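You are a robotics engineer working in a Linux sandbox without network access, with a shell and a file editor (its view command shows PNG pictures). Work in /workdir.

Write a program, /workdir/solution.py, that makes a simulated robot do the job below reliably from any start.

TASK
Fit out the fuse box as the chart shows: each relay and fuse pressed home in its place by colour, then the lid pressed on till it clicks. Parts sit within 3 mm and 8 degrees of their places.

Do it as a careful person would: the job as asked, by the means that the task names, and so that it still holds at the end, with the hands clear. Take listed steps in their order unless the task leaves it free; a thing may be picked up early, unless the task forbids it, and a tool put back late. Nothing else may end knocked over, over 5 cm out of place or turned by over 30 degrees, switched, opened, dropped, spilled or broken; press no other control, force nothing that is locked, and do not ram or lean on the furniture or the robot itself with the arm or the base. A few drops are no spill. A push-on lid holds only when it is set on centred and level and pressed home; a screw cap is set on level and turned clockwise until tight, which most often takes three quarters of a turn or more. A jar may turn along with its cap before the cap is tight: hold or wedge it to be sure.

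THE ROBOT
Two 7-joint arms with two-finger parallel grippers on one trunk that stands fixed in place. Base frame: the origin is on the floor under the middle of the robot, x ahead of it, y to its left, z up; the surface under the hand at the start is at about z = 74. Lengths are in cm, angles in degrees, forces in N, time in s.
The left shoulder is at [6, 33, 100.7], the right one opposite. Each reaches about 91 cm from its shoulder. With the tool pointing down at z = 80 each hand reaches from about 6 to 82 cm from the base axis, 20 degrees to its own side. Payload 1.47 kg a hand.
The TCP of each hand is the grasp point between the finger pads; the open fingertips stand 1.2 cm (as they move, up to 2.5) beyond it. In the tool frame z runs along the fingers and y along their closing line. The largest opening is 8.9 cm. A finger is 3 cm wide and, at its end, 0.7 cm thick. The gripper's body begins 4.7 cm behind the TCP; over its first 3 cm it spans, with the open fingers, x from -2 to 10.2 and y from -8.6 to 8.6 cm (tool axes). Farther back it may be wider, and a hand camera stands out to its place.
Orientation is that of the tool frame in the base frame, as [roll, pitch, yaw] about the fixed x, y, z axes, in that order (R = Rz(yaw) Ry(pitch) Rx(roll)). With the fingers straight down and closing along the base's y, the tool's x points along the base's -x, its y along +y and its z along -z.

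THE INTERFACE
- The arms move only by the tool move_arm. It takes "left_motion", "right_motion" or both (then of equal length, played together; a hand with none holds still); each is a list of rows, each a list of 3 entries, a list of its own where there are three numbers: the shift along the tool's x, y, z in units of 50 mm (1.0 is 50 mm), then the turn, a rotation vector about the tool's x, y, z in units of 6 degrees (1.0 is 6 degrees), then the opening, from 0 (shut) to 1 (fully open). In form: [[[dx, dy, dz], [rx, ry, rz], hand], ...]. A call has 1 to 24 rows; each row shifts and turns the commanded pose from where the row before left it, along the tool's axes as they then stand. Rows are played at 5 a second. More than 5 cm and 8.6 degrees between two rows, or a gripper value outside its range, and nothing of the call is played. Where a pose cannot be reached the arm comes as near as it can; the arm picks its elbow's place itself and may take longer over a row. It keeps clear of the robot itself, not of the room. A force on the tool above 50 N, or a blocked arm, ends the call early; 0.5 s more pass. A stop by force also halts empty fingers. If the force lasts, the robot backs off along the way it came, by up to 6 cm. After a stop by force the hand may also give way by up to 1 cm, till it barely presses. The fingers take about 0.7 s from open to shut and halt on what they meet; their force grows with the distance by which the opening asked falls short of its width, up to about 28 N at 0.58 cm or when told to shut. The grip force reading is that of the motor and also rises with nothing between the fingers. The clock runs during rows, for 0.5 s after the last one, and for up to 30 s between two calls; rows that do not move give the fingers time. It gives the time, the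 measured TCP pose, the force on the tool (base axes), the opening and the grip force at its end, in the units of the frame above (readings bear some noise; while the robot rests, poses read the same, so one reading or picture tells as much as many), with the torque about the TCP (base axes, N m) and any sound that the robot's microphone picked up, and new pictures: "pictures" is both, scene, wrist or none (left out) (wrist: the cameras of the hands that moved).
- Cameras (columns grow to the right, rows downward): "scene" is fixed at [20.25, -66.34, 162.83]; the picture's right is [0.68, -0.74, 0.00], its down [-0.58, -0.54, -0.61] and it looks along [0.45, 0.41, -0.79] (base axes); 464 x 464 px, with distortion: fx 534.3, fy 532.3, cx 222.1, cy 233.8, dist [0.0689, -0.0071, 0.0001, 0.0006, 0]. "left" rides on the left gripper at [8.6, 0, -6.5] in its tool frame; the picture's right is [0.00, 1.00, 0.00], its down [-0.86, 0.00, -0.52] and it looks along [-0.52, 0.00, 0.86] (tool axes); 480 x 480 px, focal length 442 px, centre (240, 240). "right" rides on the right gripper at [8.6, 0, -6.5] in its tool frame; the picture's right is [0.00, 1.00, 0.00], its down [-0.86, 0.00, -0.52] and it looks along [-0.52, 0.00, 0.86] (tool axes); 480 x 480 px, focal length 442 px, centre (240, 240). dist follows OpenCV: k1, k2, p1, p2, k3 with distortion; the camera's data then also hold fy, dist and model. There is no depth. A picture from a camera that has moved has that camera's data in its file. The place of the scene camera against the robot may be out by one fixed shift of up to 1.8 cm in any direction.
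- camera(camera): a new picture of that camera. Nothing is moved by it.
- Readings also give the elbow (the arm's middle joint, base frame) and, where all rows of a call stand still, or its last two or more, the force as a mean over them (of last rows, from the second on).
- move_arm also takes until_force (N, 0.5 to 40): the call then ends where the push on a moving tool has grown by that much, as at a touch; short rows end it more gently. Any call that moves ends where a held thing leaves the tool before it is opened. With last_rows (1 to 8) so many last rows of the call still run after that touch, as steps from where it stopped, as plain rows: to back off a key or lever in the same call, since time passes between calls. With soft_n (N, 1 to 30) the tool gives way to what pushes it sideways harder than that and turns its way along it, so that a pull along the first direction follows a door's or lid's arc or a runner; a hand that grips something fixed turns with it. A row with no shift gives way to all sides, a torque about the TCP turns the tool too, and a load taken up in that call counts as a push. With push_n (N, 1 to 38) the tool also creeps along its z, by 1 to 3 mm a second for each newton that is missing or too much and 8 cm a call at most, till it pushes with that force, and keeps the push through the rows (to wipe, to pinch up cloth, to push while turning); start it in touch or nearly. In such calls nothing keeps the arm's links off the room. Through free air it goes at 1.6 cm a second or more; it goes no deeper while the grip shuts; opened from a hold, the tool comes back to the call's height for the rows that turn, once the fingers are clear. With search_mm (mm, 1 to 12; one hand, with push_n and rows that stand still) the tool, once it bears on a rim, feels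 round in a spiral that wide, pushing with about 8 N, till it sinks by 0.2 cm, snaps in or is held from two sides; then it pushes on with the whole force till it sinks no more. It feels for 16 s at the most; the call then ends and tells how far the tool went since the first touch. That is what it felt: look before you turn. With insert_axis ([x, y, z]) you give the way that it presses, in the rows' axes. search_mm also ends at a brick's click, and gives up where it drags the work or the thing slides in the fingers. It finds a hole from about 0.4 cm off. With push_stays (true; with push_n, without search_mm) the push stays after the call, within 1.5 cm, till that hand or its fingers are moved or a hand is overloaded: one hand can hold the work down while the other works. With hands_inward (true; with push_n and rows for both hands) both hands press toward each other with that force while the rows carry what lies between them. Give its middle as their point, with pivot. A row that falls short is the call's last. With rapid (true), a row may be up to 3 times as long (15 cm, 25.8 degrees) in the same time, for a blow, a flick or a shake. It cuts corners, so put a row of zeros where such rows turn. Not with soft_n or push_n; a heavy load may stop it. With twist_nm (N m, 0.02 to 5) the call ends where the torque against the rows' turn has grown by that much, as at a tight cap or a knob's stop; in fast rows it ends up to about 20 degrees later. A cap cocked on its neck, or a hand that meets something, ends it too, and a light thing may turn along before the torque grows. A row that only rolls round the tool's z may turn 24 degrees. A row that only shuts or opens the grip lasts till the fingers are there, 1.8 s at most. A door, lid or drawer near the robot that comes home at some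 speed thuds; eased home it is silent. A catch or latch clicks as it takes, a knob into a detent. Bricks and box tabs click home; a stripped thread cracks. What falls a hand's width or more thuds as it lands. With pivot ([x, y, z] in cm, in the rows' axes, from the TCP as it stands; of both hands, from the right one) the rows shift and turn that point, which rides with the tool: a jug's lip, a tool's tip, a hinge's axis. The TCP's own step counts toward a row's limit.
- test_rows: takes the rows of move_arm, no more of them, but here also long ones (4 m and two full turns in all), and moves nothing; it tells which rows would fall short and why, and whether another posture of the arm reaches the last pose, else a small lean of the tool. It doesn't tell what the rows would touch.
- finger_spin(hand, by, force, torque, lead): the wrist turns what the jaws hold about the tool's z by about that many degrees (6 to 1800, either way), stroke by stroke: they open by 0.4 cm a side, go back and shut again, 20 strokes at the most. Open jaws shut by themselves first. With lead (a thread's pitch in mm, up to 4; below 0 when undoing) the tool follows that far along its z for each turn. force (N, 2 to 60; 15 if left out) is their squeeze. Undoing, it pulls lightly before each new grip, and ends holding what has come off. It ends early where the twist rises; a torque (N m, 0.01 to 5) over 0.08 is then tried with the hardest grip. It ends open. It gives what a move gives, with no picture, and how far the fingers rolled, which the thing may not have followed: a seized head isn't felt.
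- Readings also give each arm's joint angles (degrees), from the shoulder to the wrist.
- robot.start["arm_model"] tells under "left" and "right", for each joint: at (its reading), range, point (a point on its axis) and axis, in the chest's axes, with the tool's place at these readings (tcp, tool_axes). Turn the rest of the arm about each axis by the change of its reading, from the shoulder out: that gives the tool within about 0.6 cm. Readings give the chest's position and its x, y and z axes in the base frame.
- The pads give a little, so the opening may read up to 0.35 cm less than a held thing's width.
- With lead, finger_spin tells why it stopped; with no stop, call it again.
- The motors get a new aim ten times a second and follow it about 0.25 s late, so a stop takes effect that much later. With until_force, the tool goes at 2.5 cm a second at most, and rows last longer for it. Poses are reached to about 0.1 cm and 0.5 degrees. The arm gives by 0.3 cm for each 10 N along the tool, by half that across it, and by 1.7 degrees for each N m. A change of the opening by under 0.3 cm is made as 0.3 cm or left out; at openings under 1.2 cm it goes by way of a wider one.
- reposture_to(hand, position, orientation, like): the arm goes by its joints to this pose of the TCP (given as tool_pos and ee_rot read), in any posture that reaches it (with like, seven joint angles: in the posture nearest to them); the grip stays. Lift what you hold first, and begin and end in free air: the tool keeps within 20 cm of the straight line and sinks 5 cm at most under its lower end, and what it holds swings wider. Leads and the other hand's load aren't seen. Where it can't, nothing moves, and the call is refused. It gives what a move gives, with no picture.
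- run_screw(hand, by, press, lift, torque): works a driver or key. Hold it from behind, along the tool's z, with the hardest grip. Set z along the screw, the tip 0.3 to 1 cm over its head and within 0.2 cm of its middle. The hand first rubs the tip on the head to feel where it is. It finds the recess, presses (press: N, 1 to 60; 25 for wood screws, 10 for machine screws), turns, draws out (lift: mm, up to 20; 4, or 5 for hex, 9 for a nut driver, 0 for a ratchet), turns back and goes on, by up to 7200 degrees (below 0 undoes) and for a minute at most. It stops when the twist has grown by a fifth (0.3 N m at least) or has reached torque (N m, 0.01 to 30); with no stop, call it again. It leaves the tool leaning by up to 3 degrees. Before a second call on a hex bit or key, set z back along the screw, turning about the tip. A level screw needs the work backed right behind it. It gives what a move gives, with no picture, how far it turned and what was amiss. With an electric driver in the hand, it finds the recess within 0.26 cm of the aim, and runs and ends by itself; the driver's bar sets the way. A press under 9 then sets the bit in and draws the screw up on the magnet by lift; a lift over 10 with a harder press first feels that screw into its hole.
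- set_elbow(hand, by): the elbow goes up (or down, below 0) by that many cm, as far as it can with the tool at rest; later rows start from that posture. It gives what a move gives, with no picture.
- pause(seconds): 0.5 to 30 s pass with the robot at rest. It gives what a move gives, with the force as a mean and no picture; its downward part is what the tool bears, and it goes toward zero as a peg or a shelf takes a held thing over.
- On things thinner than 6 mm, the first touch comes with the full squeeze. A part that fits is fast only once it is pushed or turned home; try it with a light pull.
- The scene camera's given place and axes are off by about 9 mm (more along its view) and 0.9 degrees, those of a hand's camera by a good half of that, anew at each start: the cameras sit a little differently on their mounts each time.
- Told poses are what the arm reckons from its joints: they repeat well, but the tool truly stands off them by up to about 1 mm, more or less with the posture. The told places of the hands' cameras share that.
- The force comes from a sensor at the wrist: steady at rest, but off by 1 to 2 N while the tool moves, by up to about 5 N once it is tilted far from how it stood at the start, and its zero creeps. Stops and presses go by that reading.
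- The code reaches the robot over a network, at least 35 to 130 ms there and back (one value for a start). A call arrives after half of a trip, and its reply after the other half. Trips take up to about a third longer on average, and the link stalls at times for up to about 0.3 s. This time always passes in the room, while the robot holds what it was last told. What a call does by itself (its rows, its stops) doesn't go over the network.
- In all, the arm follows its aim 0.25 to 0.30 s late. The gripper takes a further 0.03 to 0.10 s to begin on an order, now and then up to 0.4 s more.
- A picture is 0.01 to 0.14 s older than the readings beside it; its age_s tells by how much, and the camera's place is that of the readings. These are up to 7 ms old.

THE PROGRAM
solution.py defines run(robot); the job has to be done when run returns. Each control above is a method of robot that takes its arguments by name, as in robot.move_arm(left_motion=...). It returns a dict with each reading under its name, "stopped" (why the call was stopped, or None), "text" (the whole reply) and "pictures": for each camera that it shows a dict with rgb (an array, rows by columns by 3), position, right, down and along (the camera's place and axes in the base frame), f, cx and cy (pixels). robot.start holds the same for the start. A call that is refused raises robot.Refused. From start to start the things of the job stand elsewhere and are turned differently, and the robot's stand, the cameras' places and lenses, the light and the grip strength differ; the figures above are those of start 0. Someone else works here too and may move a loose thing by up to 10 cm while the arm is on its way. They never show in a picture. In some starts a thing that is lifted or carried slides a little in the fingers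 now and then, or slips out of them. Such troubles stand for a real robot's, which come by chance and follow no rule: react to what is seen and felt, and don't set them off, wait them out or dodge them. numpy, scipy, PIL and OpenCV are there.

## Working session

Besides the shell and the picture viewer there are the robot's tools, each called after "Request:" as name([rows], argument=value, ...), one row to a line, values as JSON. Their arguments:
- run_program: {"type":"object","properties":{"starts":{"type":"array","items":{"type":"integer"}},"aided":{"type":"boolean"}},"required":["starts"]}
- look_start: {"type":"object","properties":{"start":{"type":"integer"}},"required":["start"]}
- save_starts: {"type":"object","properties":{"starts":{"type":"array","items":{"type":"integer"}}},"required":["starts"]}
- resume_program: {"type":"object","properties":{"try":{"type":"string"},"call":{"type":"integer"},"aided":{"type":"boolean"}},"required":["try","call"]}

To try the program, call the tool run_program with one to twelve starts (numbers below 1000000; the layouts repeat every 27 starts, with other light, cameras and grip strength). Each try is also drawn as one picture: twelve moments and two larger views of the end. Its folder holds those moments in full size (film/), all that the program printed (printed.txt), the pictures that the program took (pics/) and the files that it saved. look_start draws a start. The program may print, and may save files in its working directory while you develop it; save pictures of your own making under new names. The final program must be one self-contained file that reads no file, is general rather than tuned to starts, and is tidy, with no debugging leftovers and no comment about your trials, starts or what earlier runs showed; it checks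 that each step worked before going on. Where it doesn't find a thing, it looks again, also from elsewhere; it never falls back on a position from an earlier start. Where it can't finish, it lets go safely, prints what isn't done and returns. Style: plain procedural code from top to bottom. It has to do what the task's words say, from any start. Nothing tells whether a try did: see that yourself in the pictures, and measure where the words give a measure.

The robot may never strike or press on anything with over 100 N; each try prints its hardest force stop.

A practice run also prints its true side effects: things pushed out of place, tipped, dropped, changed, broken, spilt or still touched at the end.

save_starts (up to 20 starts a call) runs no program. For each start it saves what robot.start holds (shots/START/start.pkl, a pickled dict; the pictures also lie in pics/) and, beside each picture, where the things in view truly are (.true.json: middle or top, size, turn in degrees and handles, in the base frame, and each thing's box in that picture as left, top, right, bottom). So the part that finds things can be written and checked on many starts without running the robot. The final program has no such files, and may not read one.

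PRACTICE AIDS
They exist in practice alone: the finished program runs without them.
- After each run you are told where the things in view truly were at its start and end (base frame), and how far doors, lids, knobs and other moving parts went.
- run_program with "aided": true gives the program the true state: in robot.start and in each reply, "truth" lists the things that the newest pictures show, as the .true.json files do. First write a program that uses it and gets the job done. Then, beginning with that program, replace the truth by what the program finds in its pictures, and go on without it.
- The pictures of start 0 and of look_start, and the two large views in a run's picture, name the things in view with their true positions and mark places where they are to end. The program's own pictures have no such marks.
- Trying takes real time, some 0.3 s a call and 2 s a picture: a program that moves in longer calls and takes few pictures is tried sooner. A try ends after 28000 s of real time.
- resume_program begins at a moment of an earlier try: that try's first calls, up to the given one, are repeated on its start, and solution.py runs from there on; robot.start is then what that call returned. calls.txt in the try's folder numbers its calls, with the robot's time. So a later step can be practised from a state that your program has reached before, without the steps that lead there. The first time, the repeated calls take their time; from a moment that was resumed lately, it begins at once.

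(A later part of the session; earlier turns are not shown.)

```bash
cd /workdir && ls . src dev && wc -l src/*.py && cat mk.sh && cat src/a_head.py src/b_geom.py
```

```text
.:
__pycache__
dev
mk.sh
pics
runs
shots
solution.py
src
start0
v

dev:
ba0.py
ba1.py
col.py
collect.py
d1.py
d2.py
d3.py
data.py
drops.pkl
e1.py
e2.py
e3.py
e4.py
e5.py
env.py
lg.py
lib0.py
lib1.py
m2.py
meas.py
mock.py
mont.py
q1.py
q2.py
q3.py
q4.py
q5.py
r0.py
r1.py
r2.py
r3.py
sab.py
set1.pkl
src_v1
sub.py
sv.py
t1.py
t2.py
t3.py
t4.py
truth.py
v1.py
v2.py
v3.py
wrap.py
x0.py
x1.py
x2.py

src:
a_head.py
b_geom.py
c_arm.py
d_cam.py
e_parts.py
f_box.py
g_plan.py
h_hand.py
i_main.py
   67 src/a_head.py
   94 src/b_geom.py
  253 src/c_arm.py
  190 src/d_cam.py
  404 src/e_parts.py
   91 src/f_box.py
  181 src/g_plan.py
  188 src/h_hand.py
  183 src/i_main.py
 1651 total
#!/bin/bash
# mk.sh [final | dev | extra] [more dev files]
cd /workdir; cat src/*.py > solution.py
if [ "$1" != final ]; then cat dev/wrap.py >> solution.py; echo "EXTRA=$([ "$1" = extra ] && echo True || echo False)" >> solution.py; shift; for f in "$@"; do cat $f >> solution.py; done; fi
python -m py_compile solution.py && wc -l solution.py
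"""Fits out a fuse box as its chart shows and presses the lid on.

Lengths are in cm and angles in degrees. A pose is a 4 x 4 matrix. A part's own frame lies in the
middle of the underside of its body, with z toward its top and x as the box's x once it is fitted.
"""
from functools import cache, partial
from itertools import product
from types import SimpleNamespace

import cv2
import numpy as np
from scipy.ndimage import gaussian_filter1d
from scipy.optimize import least_squares
from scipy.spatial.transform import Rotation

OTHER = {"left": "right", "right": "left"}
SIDE = {"left": 1, "right": -1}
FULL_OPENING = 8.9

# The box's frame lies in the middle of its top face, with x from the fuse rows to the relay row.
BOX_HEIGHT = 4.4
LID_SEAT = 3.15
PLACES = {f"R{i + 1}": (4.2, 7.5 - 5.0 * i) for i in range(4)}
PLACES.update({f"F{i + 6}": (-0.4, 5.4 - 3.6 * i) for i in range(4)})
PLACES.update({f"F{i + 1}": (-4.4, 7.2 - 3.6 * i) for i in range(5)})
# The printed outlines of a place's slots: x, y and the half lengths along x and y.
OUTLINES = {"F": [(-0.824, 0, 0.5, 0.17), (0.824, 0, 0.5, 0.17)],
            "R": [(0.835, 0, 0.15, 0.41), (-0.8, 0, 0.41, 0.15), (0, 0.836, 0.41, 0.15), (0, -0.836, 0.41, 0.15)]}
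SLOTS = np.array([(x + dx, y + dy, a, b) for name, (x, y) in PLACES.items() for dx, dy, a, b in OUTLINES[name[0]]])

# Shapes are lists of blocks, each given by two opposite corners.
BOX_BODY = [((-6.9, -10.7, -4.4), (6.9, 10.7, 0))]
BOX_PLATE = [((-8.2, -14, -4.4), (8.2, 14, -3.8))]
BOX_STUDS = [((1.6, 10.7, -3.4), (3.2, 12.4, -1.6)), ((1.3, -13, -3.7), (3.5, -10.7, -1.3))]
BOX_BOLTS = [((x - 0.7, y - 0.7, -3.8), (x + 0.7, y + 0.7, -3.2)) for x in (-7.05, 7.05) for y in (-12.95, 12.95)]
BOX_SHAPE = BOX_BODY + BOX_PLATE + BOX_STUDS + BOX_BOLTS
RACK_HEIGHT = 1.7
RACK_BODY = [((-4.5, -9.2, -1.7), (4.5, 9.2, 0))]
RACK_SHAPE = RACK_BODY + [((-0.9, -10.6, -1.7), (0.9, 10.6, -1.3))]
# The chart's frame lies in the middle of its lower edge, with x up its face.
CHART_SHAPE = [((0, -21.3, -9), (31, 21.3, 0))]
CHART_LEAN = 60.5
CHART_PLACES = {name: (15.25 + 1.56 * x, 1.56 * y, 0) for name, (x, y) in PLACES.items()}

# What the fingers take a thing by, and what stands out from that.
BODY = {"fuse": [((-1.44, -0.33, 0), (1.44, 0.33, 1.85)), ((-1.46, -0.445, 1.8), (1.46, 0.445, 2.16))],
        "relay": [((-1.4, -1.4, 0), (1.4, 1.4, 2.55))],
        "lid": [((-0.8, -3.5, 0), (0.8, 3.5, 1.8))]}
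BELOW = {"fuse": [((-1.23, -0.04, -1.27), (-0.42, 0.04, 0)), ((0.42, -0.04, -1.27), (1.23, 0.04, 0))],
         "relay": [((-1, -1, -1.15), (1, 1, 0))],
         "lid": [((-7.35, -11.15, -4.4), (7.35, 11.15, 0))]}
# How far the fingertips stay above an upright body's underside, and how poor a grip along x, y and z is.
GRIP_FOOT = {"fuse": 0.7, "relay": 0.6, "lid": 0.2}
GRIP_COST = {"fuse": (0, 0, 3), "relay": (0, 0, 3), "lid": (0, 1, 0)}
# About how many more grips it takes before a thing that rests so can go to its place.
STEPS_LEFT = {"fuse": {"flat": 0, "on end": 1, "upright": 0.5, "upside down": 1},
              "relay": {"upright": 0, "flat": 1, "upside down": 2}, "lid": {"upright": 0}}
# The families of colour that are told apart pixel by pixel, and the kinds of part in each.
FAMILIES = {"green": ["fuse"], "blue": ["fuse"], "yellow": ["fuse"], "red": ["fuse"], "purple": ["fuse"],
            "rust": ["fuse", "relay"], "plain": ["relay"]}
SHADES = ["black", "grey", "white"]


class Setback(Exception):
    """A step did not work, so that the things have to be looked at anew."""


# ---------------------------------------------------------------- geometry

def shift(x, y, z):
    pose = np.eye(4)
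    pose[:3, 3] = x, y, z
    return pose


def spin(rotation_vector):
    pose = np.eye(4)
    pose[:3, :3] = cv2.Rodrigues(np.radians(np.asarray(rotation_vector, float)))[0]
    return pose


def about_x(angle):
    return spin((angle, 0, 0))


def about_y(angle):
    return spin((0, angle, 0))


def about_z(angle):
    return spin((0, 0, angle))


def nudge(six):
    """The pose of three shifts and a rotation vector."""
    return shift(*six[:3]) @ spin(six[3:])


def raised(pose, height):
    return shift(0, 0, height) @ pose


def turned_about(point, rotation_vector):
    return shift(*point) @ spin(rotation_vector) @ shift(*-point)


def inverse(pose):
    return np.linalg.inv(pose)


def apply(pose, points):
    return np.asarray(points, float) @ pose[:3, :3].T + pose[:3, 3]


def turn_between(first, second):
    """The rotation vector that leads from one pose to the other, in the first one's axes."""
    return Rotation.from_matrix(first[:3, :3].T @ second[:3, :3]).as_rotvec(degrees=True)


def heading(vector):
    return np.degrees(np.arctan2(vector[1], vector[0]))


def wrap(angle):
    return (angle + 180) % 360 - 180


def length(vector):
    return float(np.linalg.norm(vector))


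def corners(block):
    return np.array(list(product(*zip(*block))), float)


def skin(block, spacing):
    """Points spread over the surface of a block."""
    low, high = np.array(block, float)
    lines = [np.linspace(a, b, int(np.ceil((b - a) / spacing)) + 1) for a, b in zip(low, high)]
    points = np.stack(np.meshgrid(*lines), -1).reshape(-1, 3)
    return points[((points == low) | (points == high)).any(1)]


def solids_of(pose, shape):
    """A shape at a pose, as clearance takes it: each block's middle pose and its half sizes."""
    return [(pose @ shift(*np.mean(block, 0)), np.ptp(block, axis=0) / 2) for block in shape]


def clearance(points, solids, ample=20.0):
    """The least distance from the points to the solids, up to an ample one; below zero for a point within one."""
    least, low, high = ample, points.min(0), points.max(0)
    for pose, half in solids:
        if (np.maximum(low - pose[:3, 3], pose[:3, 3] - high) - np.abs(pose[:3, :3]) @ half).max() > max(least, 0):
            continue
        excess = np.abs((points - pose[:3, 3]) @ pose[:3, :3]) - half
        deepest = np.maximum(np.maximum(excess[:, 0], excess[:, 1]), excess[:, 2]).min()
        if deepest < least:
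            least = min(least, deepest if deepest < 0 else np.sqrt((np.maximum(excess, 0) ** 2).sum(1).min()))
    return least
```

```bash
cd /workdir && cat src/c_arm.py src/d_cam.py
```

```text
# ---------------------------------------------------------------- the arms' shape and reach

POINTING_DOWN = about_x(180)


def fingertip(opening):
    """How far the fingertips stand beyond the TCP; they swing on links 5.47 cm long."""
    return np.sqrt(5.47 ** 2 - (opening / 2 - 0.9) ** 2) - 2.95


def finger_shape(opening):
    """Both fingers: pad, its backing, knuckle and outer link."""
    y, z = opening / 2, fingertip(opening)
    one = [((-1.5, y, z - 4), (1.5, y + 0.7, z)), ((-1, y, z - 4), (1, y + 1.25, z - 0.9)),
           ((-1.5, y + 0.3, z - 7), (1.5, y + 1.9, z - 3.7)), ((-0.7, y + 1.9, z - 8), (0.7, y + 4.9, z - 5.2))]
    return one + [((a[0], -b[1], a[2]), (b[0], -a[1], b[2])) for a, b in one]


# The gripper's body, the wrist, the camera, its stalk and the case at the back.
HAND_SHAPE = [((-2.9, -5.4, -8), (2.9, 5.4, -4.7)), ((-4.3, -5.6, -24), (4.3, 5.6, -8)),
              ((7.4, -1.6, -10), (11.1, 1.6, -5.7)), ((3.5, -0.8, -13), (8, 0.8, -8)),
              ((-6, -1.9, -12), (-3, 1.9, -7.7))]
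HAND_SKIN = np.vstack([skin(block, 1.8) for block in HAND_SHAPE])


@cache
def finger_skin(opening, spacing=0.5):
    return np.vstack([skin(block, spacing * (1 if i % 4 < 2 else 2)) for i, block in enumerate(finger_shape(opening))])


def chain(job, hand, angles):
    """The tool's pose and each joint's point and axis at these joint angles."""
    model = job.arm_model[hand]
    pose, points, axes = job.chest, [], []
    for point, axis, change in zip(np.array(model["point"]), np.array(model["axis"]), angles - model["at"]):
        points.append(apply(pose, point))
        axes.append(pose[:3, :3] @ axis)
        joint = spin(axis * change)
        joint[:3, 3] = point - joint[:3, :3] @ point
        pose = pose @ joint
    tool = shift(*model["tcp"])
    tool[:3, :3] = np.transpose(model["tool_axes"])
    return pose @ tool, np.array(points), np.array(axes)


def shoulder(job, hand):
    return apply(job.chest, job.arm_model[hand]["point"][0])


def twist_of(job, hand, poses):
    """About the last joint's turn at tool poses: zero where the camera is on the side away from the shoulder."""
    x, _, z, point = np.moveaxis(poses[..., :3, :], -1, 0)
    level_x = x + x[..., 2:] / (1.001 - z[..., 2:]) * (z - (0, 0, 1))
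    return wrap(heading(level_x.T) - heading((point - 12 * z - shoulder(job, hand)).T)).T


def awkwardness(job, hand, poses):
    """A quick measure of how hard tool poses are for the arm; endless where they are out of the question."""
    z = poses[..., :3, 2]
    wrist = poses[..., :3, 3] - 24.7 * z
    to_wrist = wrist - shoulder(job, hand)
    stretch = np.hypot((to_wrist * z).sum(-1), np.linalg.norm(np.cross(to_wrist, z), axis=-1) - 7.6)
    leeway = np.min([(64 - stretch) / 2, (stretch - 22) / 6, (np.hypot(wrist[..., 0], wrist[..., 1]) - 27) / 8], 0)
    tilt, twist = np.degrees(np.arccos(np.clip(-z[..., 2], -1, 1))), np.abs(twist_of(job, hand, poses))
    return np.where((leeway < 0) | (tilt > 66) | (twist > 160), np.inf,
                    (tilt / 40) ** 2 + (twist / 130) ** 4 + twist / 500 + np.maximum(0, 1 - leeway))


def posture(job, hand, pose, easy=None):
    """Joint angles that reach the pose, near the easy ones or else with the elbow up; None if there are none."""
    if easy is None:
        bearing = heading(apply(pose, (0, 0, -24.7)) - shoulder(job, hand))
        easy = np.array([-SIDE[hand] * bearing, 10, 0, 110, 0, 40, SIDE[hand] * twist_of(job, hand, pose)])
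    stiffness = (0.004 * np.array([0.3, 0.05, 0.5, 0.05, 0.5, 0.05, 0.1])) ** 2
    angles = easy
    for step in range(45):
        reached, points, axes = chain(job, hand, angles)
        miss = np.r_[pose[:3, 3] - reached[:3, 3], reached[:3, :3] @ turn_between(reached, pose) / 2]
        slope = np.vstack([np.radians(np.cross(axes, reached[:3, 3] - points)).T, axes.T / 2])
        damping = 0.02 * 0.5 ** step + 2e-5 + 1e-3 * min(length(miss), 3)
        change = np.linalg.solve(slope.T @ slope + np.diag(stiffness + damping),
                                 slope.T @ miss + stiffness * (easy - angles))
        if length(miss) < 0.03 and step > 11 and np.abs(change).max() < 1:
            break
        change *= min(1, 25 / np.abs(change).max())
        angles = np.clip(angles + change, [-160, -100, -120, 28, -160, -75, -166], [160, 105, 120, 149, 160, 140, 166])
    return angles if length(miss) < 0.1 else None


def arm_clearance(job, hand, angles, solids):
    """The room that the elbow, the forearm and the wrist have."""
    points = chain(job, hand, angles)[1]
    return clearance(np.vstack([np.linspace(points[3], points[5], 6), points[6]]), solids) - 8


def can_reach(job, hand, pose):
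    if awkwardness(job, hand, pose) == np.inf:
        return False
    angles = posture(job, hand, pose)
    return angles is not None and angles[3] < 147 and arm_clearance(job, hand, angles, obstacles(job)) > 1


def obstacles(job, but=None):
    """The solids of the table and of all that is known to be on it."""
    solids = [(shift(0, 0, job.table - 50), np.array([300, 300, 50]))]
    for pose, shape in ((job.box, BOX_SHAPE), (job.rack, RACK_SHAPE), (job.chart, CHART_SHAPE)):
        if pose is not None:
            solids += solids_of(pose, shape)
    for thing in job.loose + list(job.fitted.values()):
        if thing is not but:
            solids += solids_of(thing.pose, thing.shape)
    return solids


# ---------------------------------------------------------------- moving

def command(job, control, **arguments):
    """Calls one of the robot's controls and keeps its readings."""
    try:
        reply = getattr(job.robot, control)(**arguments)
    except job.robot.Refused as refusal:
        raise Setback(f"{control} was refused: {refusal}") from None
    job.readings.update(reply)
    job.clicked |= any(sound in str(reply.get("heard")) for sound in ("snap", "click"))
    if "left the tool" in str(reply.get("stopped")):
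        raise Setback("a thing slipped out of the fingers")
    return reply


def tool_pose(job, hand):
    pose = shift(*job.readings[hand + "_tool_pos"])
    pose[:3, :3] = Rotation.from_euler("xyz", job.readings[hand + "_ee_rot"], degrees=True).as_matrix()
    return pose


def joint_angles(job, hand):
    return np.array(job.readings[hand + "_joint angles"])


def width(job, hand):
    return job.readings[hand + "_width"]


def play(job, hand, steps, **options):
    """Plays steps of a shift and a turn in the tool's axes, up to a stop."""
    rows = [[(np.array(move) / 5).tolist(), (np.array(turn) / 6).tolist(), job.opening[hand] / FULL_OPENING]
            for move, turn in steps]
    for first in range(0, len(rows), 24):
        reply = command(job, "move_arm", **{hand + "_motion": rows[first:first + 24]}, **options)
        if reply["stopped"]:
            break
    return reply


STAND_STILL = [((0, 0, 0), (0, 0, 0))]


def set_opening(job, hand, opening):
    if opening != job.opening[hand]:
        job.opening[hand] = float(opening)
        play(job, hand, STAND_STILL * 2)


def glide(job, hand, goal, pace=2.0, **options):
    """Moves the tool along a straight line, by pace cm a row; tells whether it went unstopped."""
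    start = tool_pose(job, hand)
    way, turn = goal[:3, 3] - start[:3, 3], turn_between(start, goal)
    count = int(max(length(way) / pace, length(turn) / 6)) + 1
    steps = [(way @ (start @ spin(turn * i / count))[:3, :3] / count, turn / count) for i in range(count)]
    return not play(job, hand, steps + STAND_STILL, **options)["stopped"]


def settle(job, hand, goal):
    """Takes out what a move has left of its way."""
    for _ in range(3):
        if length(tool_pose(job, hand)[:3, 3] - goal[:3, 3]) < 0.07:
            break
        glide(job, hand, goal, 0.5, until_force=8)
    if length(tool_pose(job, hand)[:3, 3] - goal[:3, 3]) > 0.3:
        raise Setback(f"the {hand} hand did not get to its place")


def carried_skin(job, hand):
    """Points on the hand and on what it holds, in the tool's frame."""
    points = [HAND_SKIN, finger_skin(round(width(job, hand), 1), 1.0)]
    if job.held[hand]:
        points += [apply(job.held[hand].in_hand, skin(block, 1.5)) for block in job.held[hand].shape]
    return np.vstack(points)


def swing_is_clear(job, hand, first, last):
    """Whether the straight way between two postures keeps off everything and hardly dips."""
    points, solids = carried_skin(job, hand), obstacles(job)
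    other_hand = solids_of(tool_pose(job, OTHER[hand]), HAND_SHAPE + finger_shape(width(job, OTHER[hand])))
    postures = np.linspace(first, last, int(np.abs(last - first).max() / 4) + 3)
    poses = np.array([chain(job, hand, angles)[0] for angles in postures])

    def room(pose):
        return clearance(apply(pose, points), solids + other_hand, 2.8)

    needed = max(0.6, min(room(poses[0]), room(poses[-1])) - 0.3)
    return (poses[:, 2, 3].min() > poses[[0, -1], 2, 3].min() - 3 and all(room(pose) > needed for pose in poses[1:])
            and all(arm_clearance(job, hand, angles, solids) > 0 for angles in postures[1::2]))


def legs(job, hand, first, last, splits=2):
    """Postures that lead to the last one with the tool near the straight line; none if something is in between."""
    if swing_is_clear(job, hand, first, last):
        return [last]
    between = (first + last) / 2
    halfway = chain(job, hand, between)[0]
    halfway[:3, 3] = (chain(job, hand, first)[0] + chain(job, hand, last)[0])[:3, 3] / 2
    middle = posture(job, hand, raised(halfway, splits), between) if splits else None
    before = [] if middle is None else legs(job, hand, first, middle, splits - 1)
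    after = before and legs(job, hand, middle, last, splits - 1)
    return after and before + after


def swing(job, hand, angles):
    """Goes to a posture by the joints; tells whether the robot found a way there."""
    pose = chain(job, hand, angles)[0]
    try:
        reply = command(job, "reposture_to", hand=hand, position=pose[:3, 3].tolist(), like=angles.tolist(),
                        orientation=Rotation.from_matrix(pose[:3, :3]).as_euler("xyz", degrees=True).tolist())
    except Setback:
        return False
    if reply["stopped"]:
        raise Setback(reply["stopped"])
    return True


def travel(job, hand, goal):
    """Goes to a pose in free air, by way of higher and nearer poses where something is in between."""
    last = posture(job, hand, goal)
    if last is None:
        raise Setback(f"a pose is out of the {hand} hand's reach")
    for up, back in ((0, 0), (4, 0), (8, 3), (13, 10), (18, 20)):
        above = [posture(job, hand, shift(-back * (pose[0, 3] > 55), 0, up) @ pose)
                 for pose in (tool_pose(job, hand), goal) if up]
        stops = [joint_angles(job, hand), *(angles for angles in above if angles is not None), last]
        route = [legs(job, hand, first, second) for first, second in zip(stops, stops[1:])]
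        if all(route) and all(swing(job, hand, angles) for stretch in route for angles in stretch):
            return
    raise Setback(f"the {hand} hand has no clear way")


def park(job, hand):
    """Takes a hand out of the other one's way."""
    rest = shift(40, 42 * SIDE[hand], job.table + 25) @ POINTING_DOWN
    if length(tool_pose(job, hand)[:3, 3] - rest[:3, 3]) > 2:
        travel(job, hand, rest)


# ---------------------------------------------------------------- pictures

def told_camera(picture):
    pose = shift(*picture["position"])
    pose[:3, :3] = np.transpose([picture["right"], picture["down"], picture["along"]])
    return pose


def develop(view, tint=None):
    """Sorts the pixels into families of colour, with the table's wood as the reference for cast and brightness."""
    logs = np.log(cv2.GaussianBlur(view.rgb, (0, 0), 0.8) + 4)
    chroma = logs[..., :2] - logs[..., 1:]
    if tint is None:
        warmth = chroma.sum(2)
        tint = np.median(chroma[np.abs(warmth - np.percentile(warmth, 80)) < 0.1], 0)
    view.tint = tint
    wood = (np.abs(chroma - view.tint).max(2) < 0.08) & (view.rgb[..., 1] > 45)
    plenty = wood.mean() > 0.08
    redness, yellowness = np.moveaxis(chroma - (np.median(chroma[wood], 0) if plenty else view.tint), 2, 0)
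    view.light = logs[..., 1] - (np.median(logs[wood, 1]) if plenty else np.log(110))
    view.red_light = view.light + redness
    hue = heading((redness + 0.21, yellowness + 0.27))
    strength = np.hypot(redness + 0.21, yellowness + 0.27)
    bluish = (hue > -160) & (hue < -88)
    view.masks = {
        "green": (hue > 110) & (strength > 0.35),
        "blue": bluish & ((yellowness < -0.74) | ((yellowness < -0.5) & (view.light - yellowness > 0.42))),
        "navy": bluish & (strength > 0.3),
        "plate": bluish & (strength > 0.12) & (view.light < 0),
        "purple": (hue > -82) & (hue < -25) & (strength > 0.28),
        "red": (hue > -22) & (hue < 20) & (strength > 0.45),
        "rust": (hue > 20) & (hue < 62) & (redness - 0.35 * yellowness > 0.09) & (strength > 0.38),
        "yellow": (hue > 66) & (hue < 105) & (yellowness > 0.22),
        "pale": (strength < 0.18) & (view.light > -0.35),
        "dark": (strength < np.interp(view.light, (-1.5, -0.7), (0.4, 0.18))) & (view.light <= -0.35),
        "wood": np.hypot(redness, yellowness) < 0.12}
    view.masks["plain"] = view.masks["pale"] | view.masks["dark"]
    return view


def take_picture(job, hand):
    picture = command(job, "camera", camera=hand)["pictures"][hand]
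    told = told_camera(picture)
    view = SimpleNamespace(hand=hand, rgb=np.asarray(picture["rgb"], np.float32), told=told,
                           pose=told @ job.mount[hand], focal=picture["f"],
                           middle=np.array([picture["cx"], picture["cy"]]) - 0.5,
                           tool=tool_pose(job, hand), opening=width(job, hand))
    view.scale = pixels_per_cm(view, on_level(view, view.middle, job.table + 2))
    job.tint[hand] = develop(view, job.tint[hand]).tint
    return view


def project(view, points):
    local = (points - view.pose[:3, 3]) @ view.pose[:3, :3]
    return local[..., :2] / np.maximum(local[..., 2:], 0.5) * view.focal + view.middle


def on_level(view, pixel, height):
    """The point at this height that a pixel shows."""
    ray = view.pose[:3, :3] @ np.r_[(pixel - view.middle) / view.focal, 1]
    return view.pose[:3, 3] + ray * (height - view.pose[2, 3]) / min(ray[2], -0.05)


def sample(image, pixels):
    pixels = np.asarray(pixels, np.float32)
    return cv2.remap(image, pixels[..., 0], pixels[..., 1], cv2.INTER_LINEAR)


def in_picture(view, pixels, margin=2):
    return ((pixels > margin) & (pixels < np.array(view.rgb.shape[1::-1]) - 1 - margin)).all(-1)


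def grid(half_x, half_y, step):
    """Points of a frame's xy plane, with x along the rows."""
    x, y = (np.arange(-round(half / step), round(half / step) + 1) * step for half in (half_x, half_y))
    return np.stack(np.meshgrid(x, y, [0], indexing="ij"), -1)[:, :, 0]


def silhouette(view, pose, shape, grow=0.0):
    mask = np.zeros(view.rgb.shape[:2], np.uint8)
    for low, high in shape:
        pixels = project(view, apply(pose, corners((np.subtract(low, grow), np.add(high, grow)))))
        cv2.fillConvexPoly(mask, cv2.convexHull(np.round(pixels * 8).astype(np.int32)), 1, shift=3)
    return mask > 0


def pixels_per_cm(view, point):
    return view.focal / max((point - view.pose[:3, 3]) @ view.pose[:3, 2], 5)


def disc(size):
    return cv2.getStructuringElement(cv2.MORPH_ELLIPSE, (int(size / 2) * 2 + 1,) * 2)


def tidied(mask, fill, thin):
    """The mask with gaps up to one size in pixels filled, and then without strands up to the other size."""
    filled = cv2.morphologyEx(mask.astype(np.uint8), cv2.MORPH_CLOSE, disc(fill))
    return cv2.morphologyEx(filled, cv2.MORPH_OPEN, disc(thin)) > 0


def own_fingers(view):
    return silhouette(view, view.tool, [block for i, block in enumerate(finger_shape(view.opening)) if i % 4 < 3], 0.2)


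def rim(view, pose, shape):
    """Points of a shape along its outline in a picture, and the outline's outward directions there."""
    points, normals = [], []
    for block in shape:
        ends = corners(block)
        pixels = project(view, apply(pose, ends))
        ring = cv2.convexHull(pixels.astype(np.float32), returnPoints=False).ravel()
        for first, second in zip(ring, np.roll(ring, -1)):
            side = pixels[second] - pixels[first]
            normal = np.array([side[1], -side[0]]) / max(length(side), 1e-6)
            count = int(min(length(side) / 3, 24))
            for share in 0.05 + 0.9 * (np.arange(count) + 0.5) / max(count, 1):
                points.append(ends[first] + share * (ends[second] - ends[first]))
                normals.append(normal * np.sign(normal @ (pixels[first] - pixels.mean(0))))
    points, normals = np.reshape(points, (-1, 3)), np.reshape(normals, (-1, 2))
    outside = project(view, apply(pose, points)) + 2.5 * normals
    keep = in_picture(view, outside, 4)
    keep[keep] = ~silhouette(view, pose, shape)[tuple(np.round(outside[keep]).astype(int).T[::-1])]
    return points[keep], normals[keep]


def fit_outline(view, mask, pose, shape, pivot, freedom, reach):
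    """Moves a shape onto the mask's sharp edges; gives its pose and the share of its outline that lies on them.

    freedom holds the likely size of each shift and turn in the pivot's axes; reach is the way, in
    pixels, that is searched at first.
    """
    def moved(values):
        return pivot @ nudge(values * freedom) @ inverse(pivot) @ pose

    def misfit(values):
        return np.r_[((project(view, apply(moved(values), points)) - found) * normals).sum(1)[clear], values]

    values, share = np.zeros(6), 0.0
    for span in (reach, reach / 2, reach / 4, 2):
        points, normals = rim(view, moved(values), shape)
        pixels = project(view, apply(moved(values), points))
        if len(points) < 6:
            return pose, 0.0
        offsets = np.arange(-2 * int(span) - 6, 2 * int(span) + 7) / 2
        lines = pixels[:, None] + normals[:, None] * offsets[:, None]
        leaving = -gaussian_filter1d(sample(mask.astype(np.float32), lines), 5, 1, order=1, mode="nearest")
        sharp = np.linalg.norm(gaussian_filter1d(sample(view.rgb, lines), 1.5, 1, order=1), axis=2)
        best = (leaving * (sharp + 0.3)).argmax(1)
        found, clear = lines[np.arange(len(best)), best], leaving[np.arange(len(best)), best] > 0.04
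        fit = least_squares(misfit, values, loss="cauchy", f_scale=max(1.0, span / 3), xtol=1e-3)
        values, share = fit.x, (np.abs(fit.fun[:-6]) < 1.6).sum() / len(points)
    return moved(values), share


def viewpoints(job, hand, target, distance, slants=(0, 12, 24, 36, 48), toward=None):
    """Tool poses from which the hand's camera looks at the target, the steep and easy ones first.

    After several setbacks in a row the order is mixed, so that the target is seen from elsewhere.
    """
    points = np.vstack([HAND_SKIN, finger_skin(0, 1.0), finger_skin(FULL_OPENING, 1.0)])
    solids, found, variety = obstacles(job), [], np.clip(job.setbacks - 1, 0, 3)
    for slant, roll in product(slants, range(0, 360, 30)):
        for side in np.radians(range(0, 360, 45) if slant else [0]):
            camera = (shift(*target) @ spin((slant * np.cos(side), slant * np.sin(side), 0)) @ about_z(roll)
                      @ POINTING_DOWN @ shift(0, 0, -distance))
            pose = camera @ inverse(job.camera_on_tool[hand])
            if toward is None or abs(wrap(heading(camera[:3, 2]) - toward)) < 30:
                found.append((awkwardness(job, hand, pose) + slant / 12 + variety * job.random.random(), pose))
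    for cost, pose in sorted(found, key=lambda entry: entry[0]):
        if cost < np.inf and clearance(apply(pose, points), solids) > 2:
            yield pose


def look_from(job, hand, pose):
    park(job, OTHER[hand])
    travel(job, hand, pose)
    job.opening[hand] = FULL_OPENING
    play(job, hand, STAND_STILL)
    return take_picture(job, hand)


def look_at(job, hands, target, distance, **choice):
    """A picture of the target by the first of these hands that can take one."""
    for hand, farther in product(hands, (0, 5, 12)):
        for pose in viewpoints(job, hand, target, distance + farther, **choice):
            if can_reach(job, hand, pose):
                return look_from(job, hand, pose)
    raise Setback("a place cannot be looked at")
```

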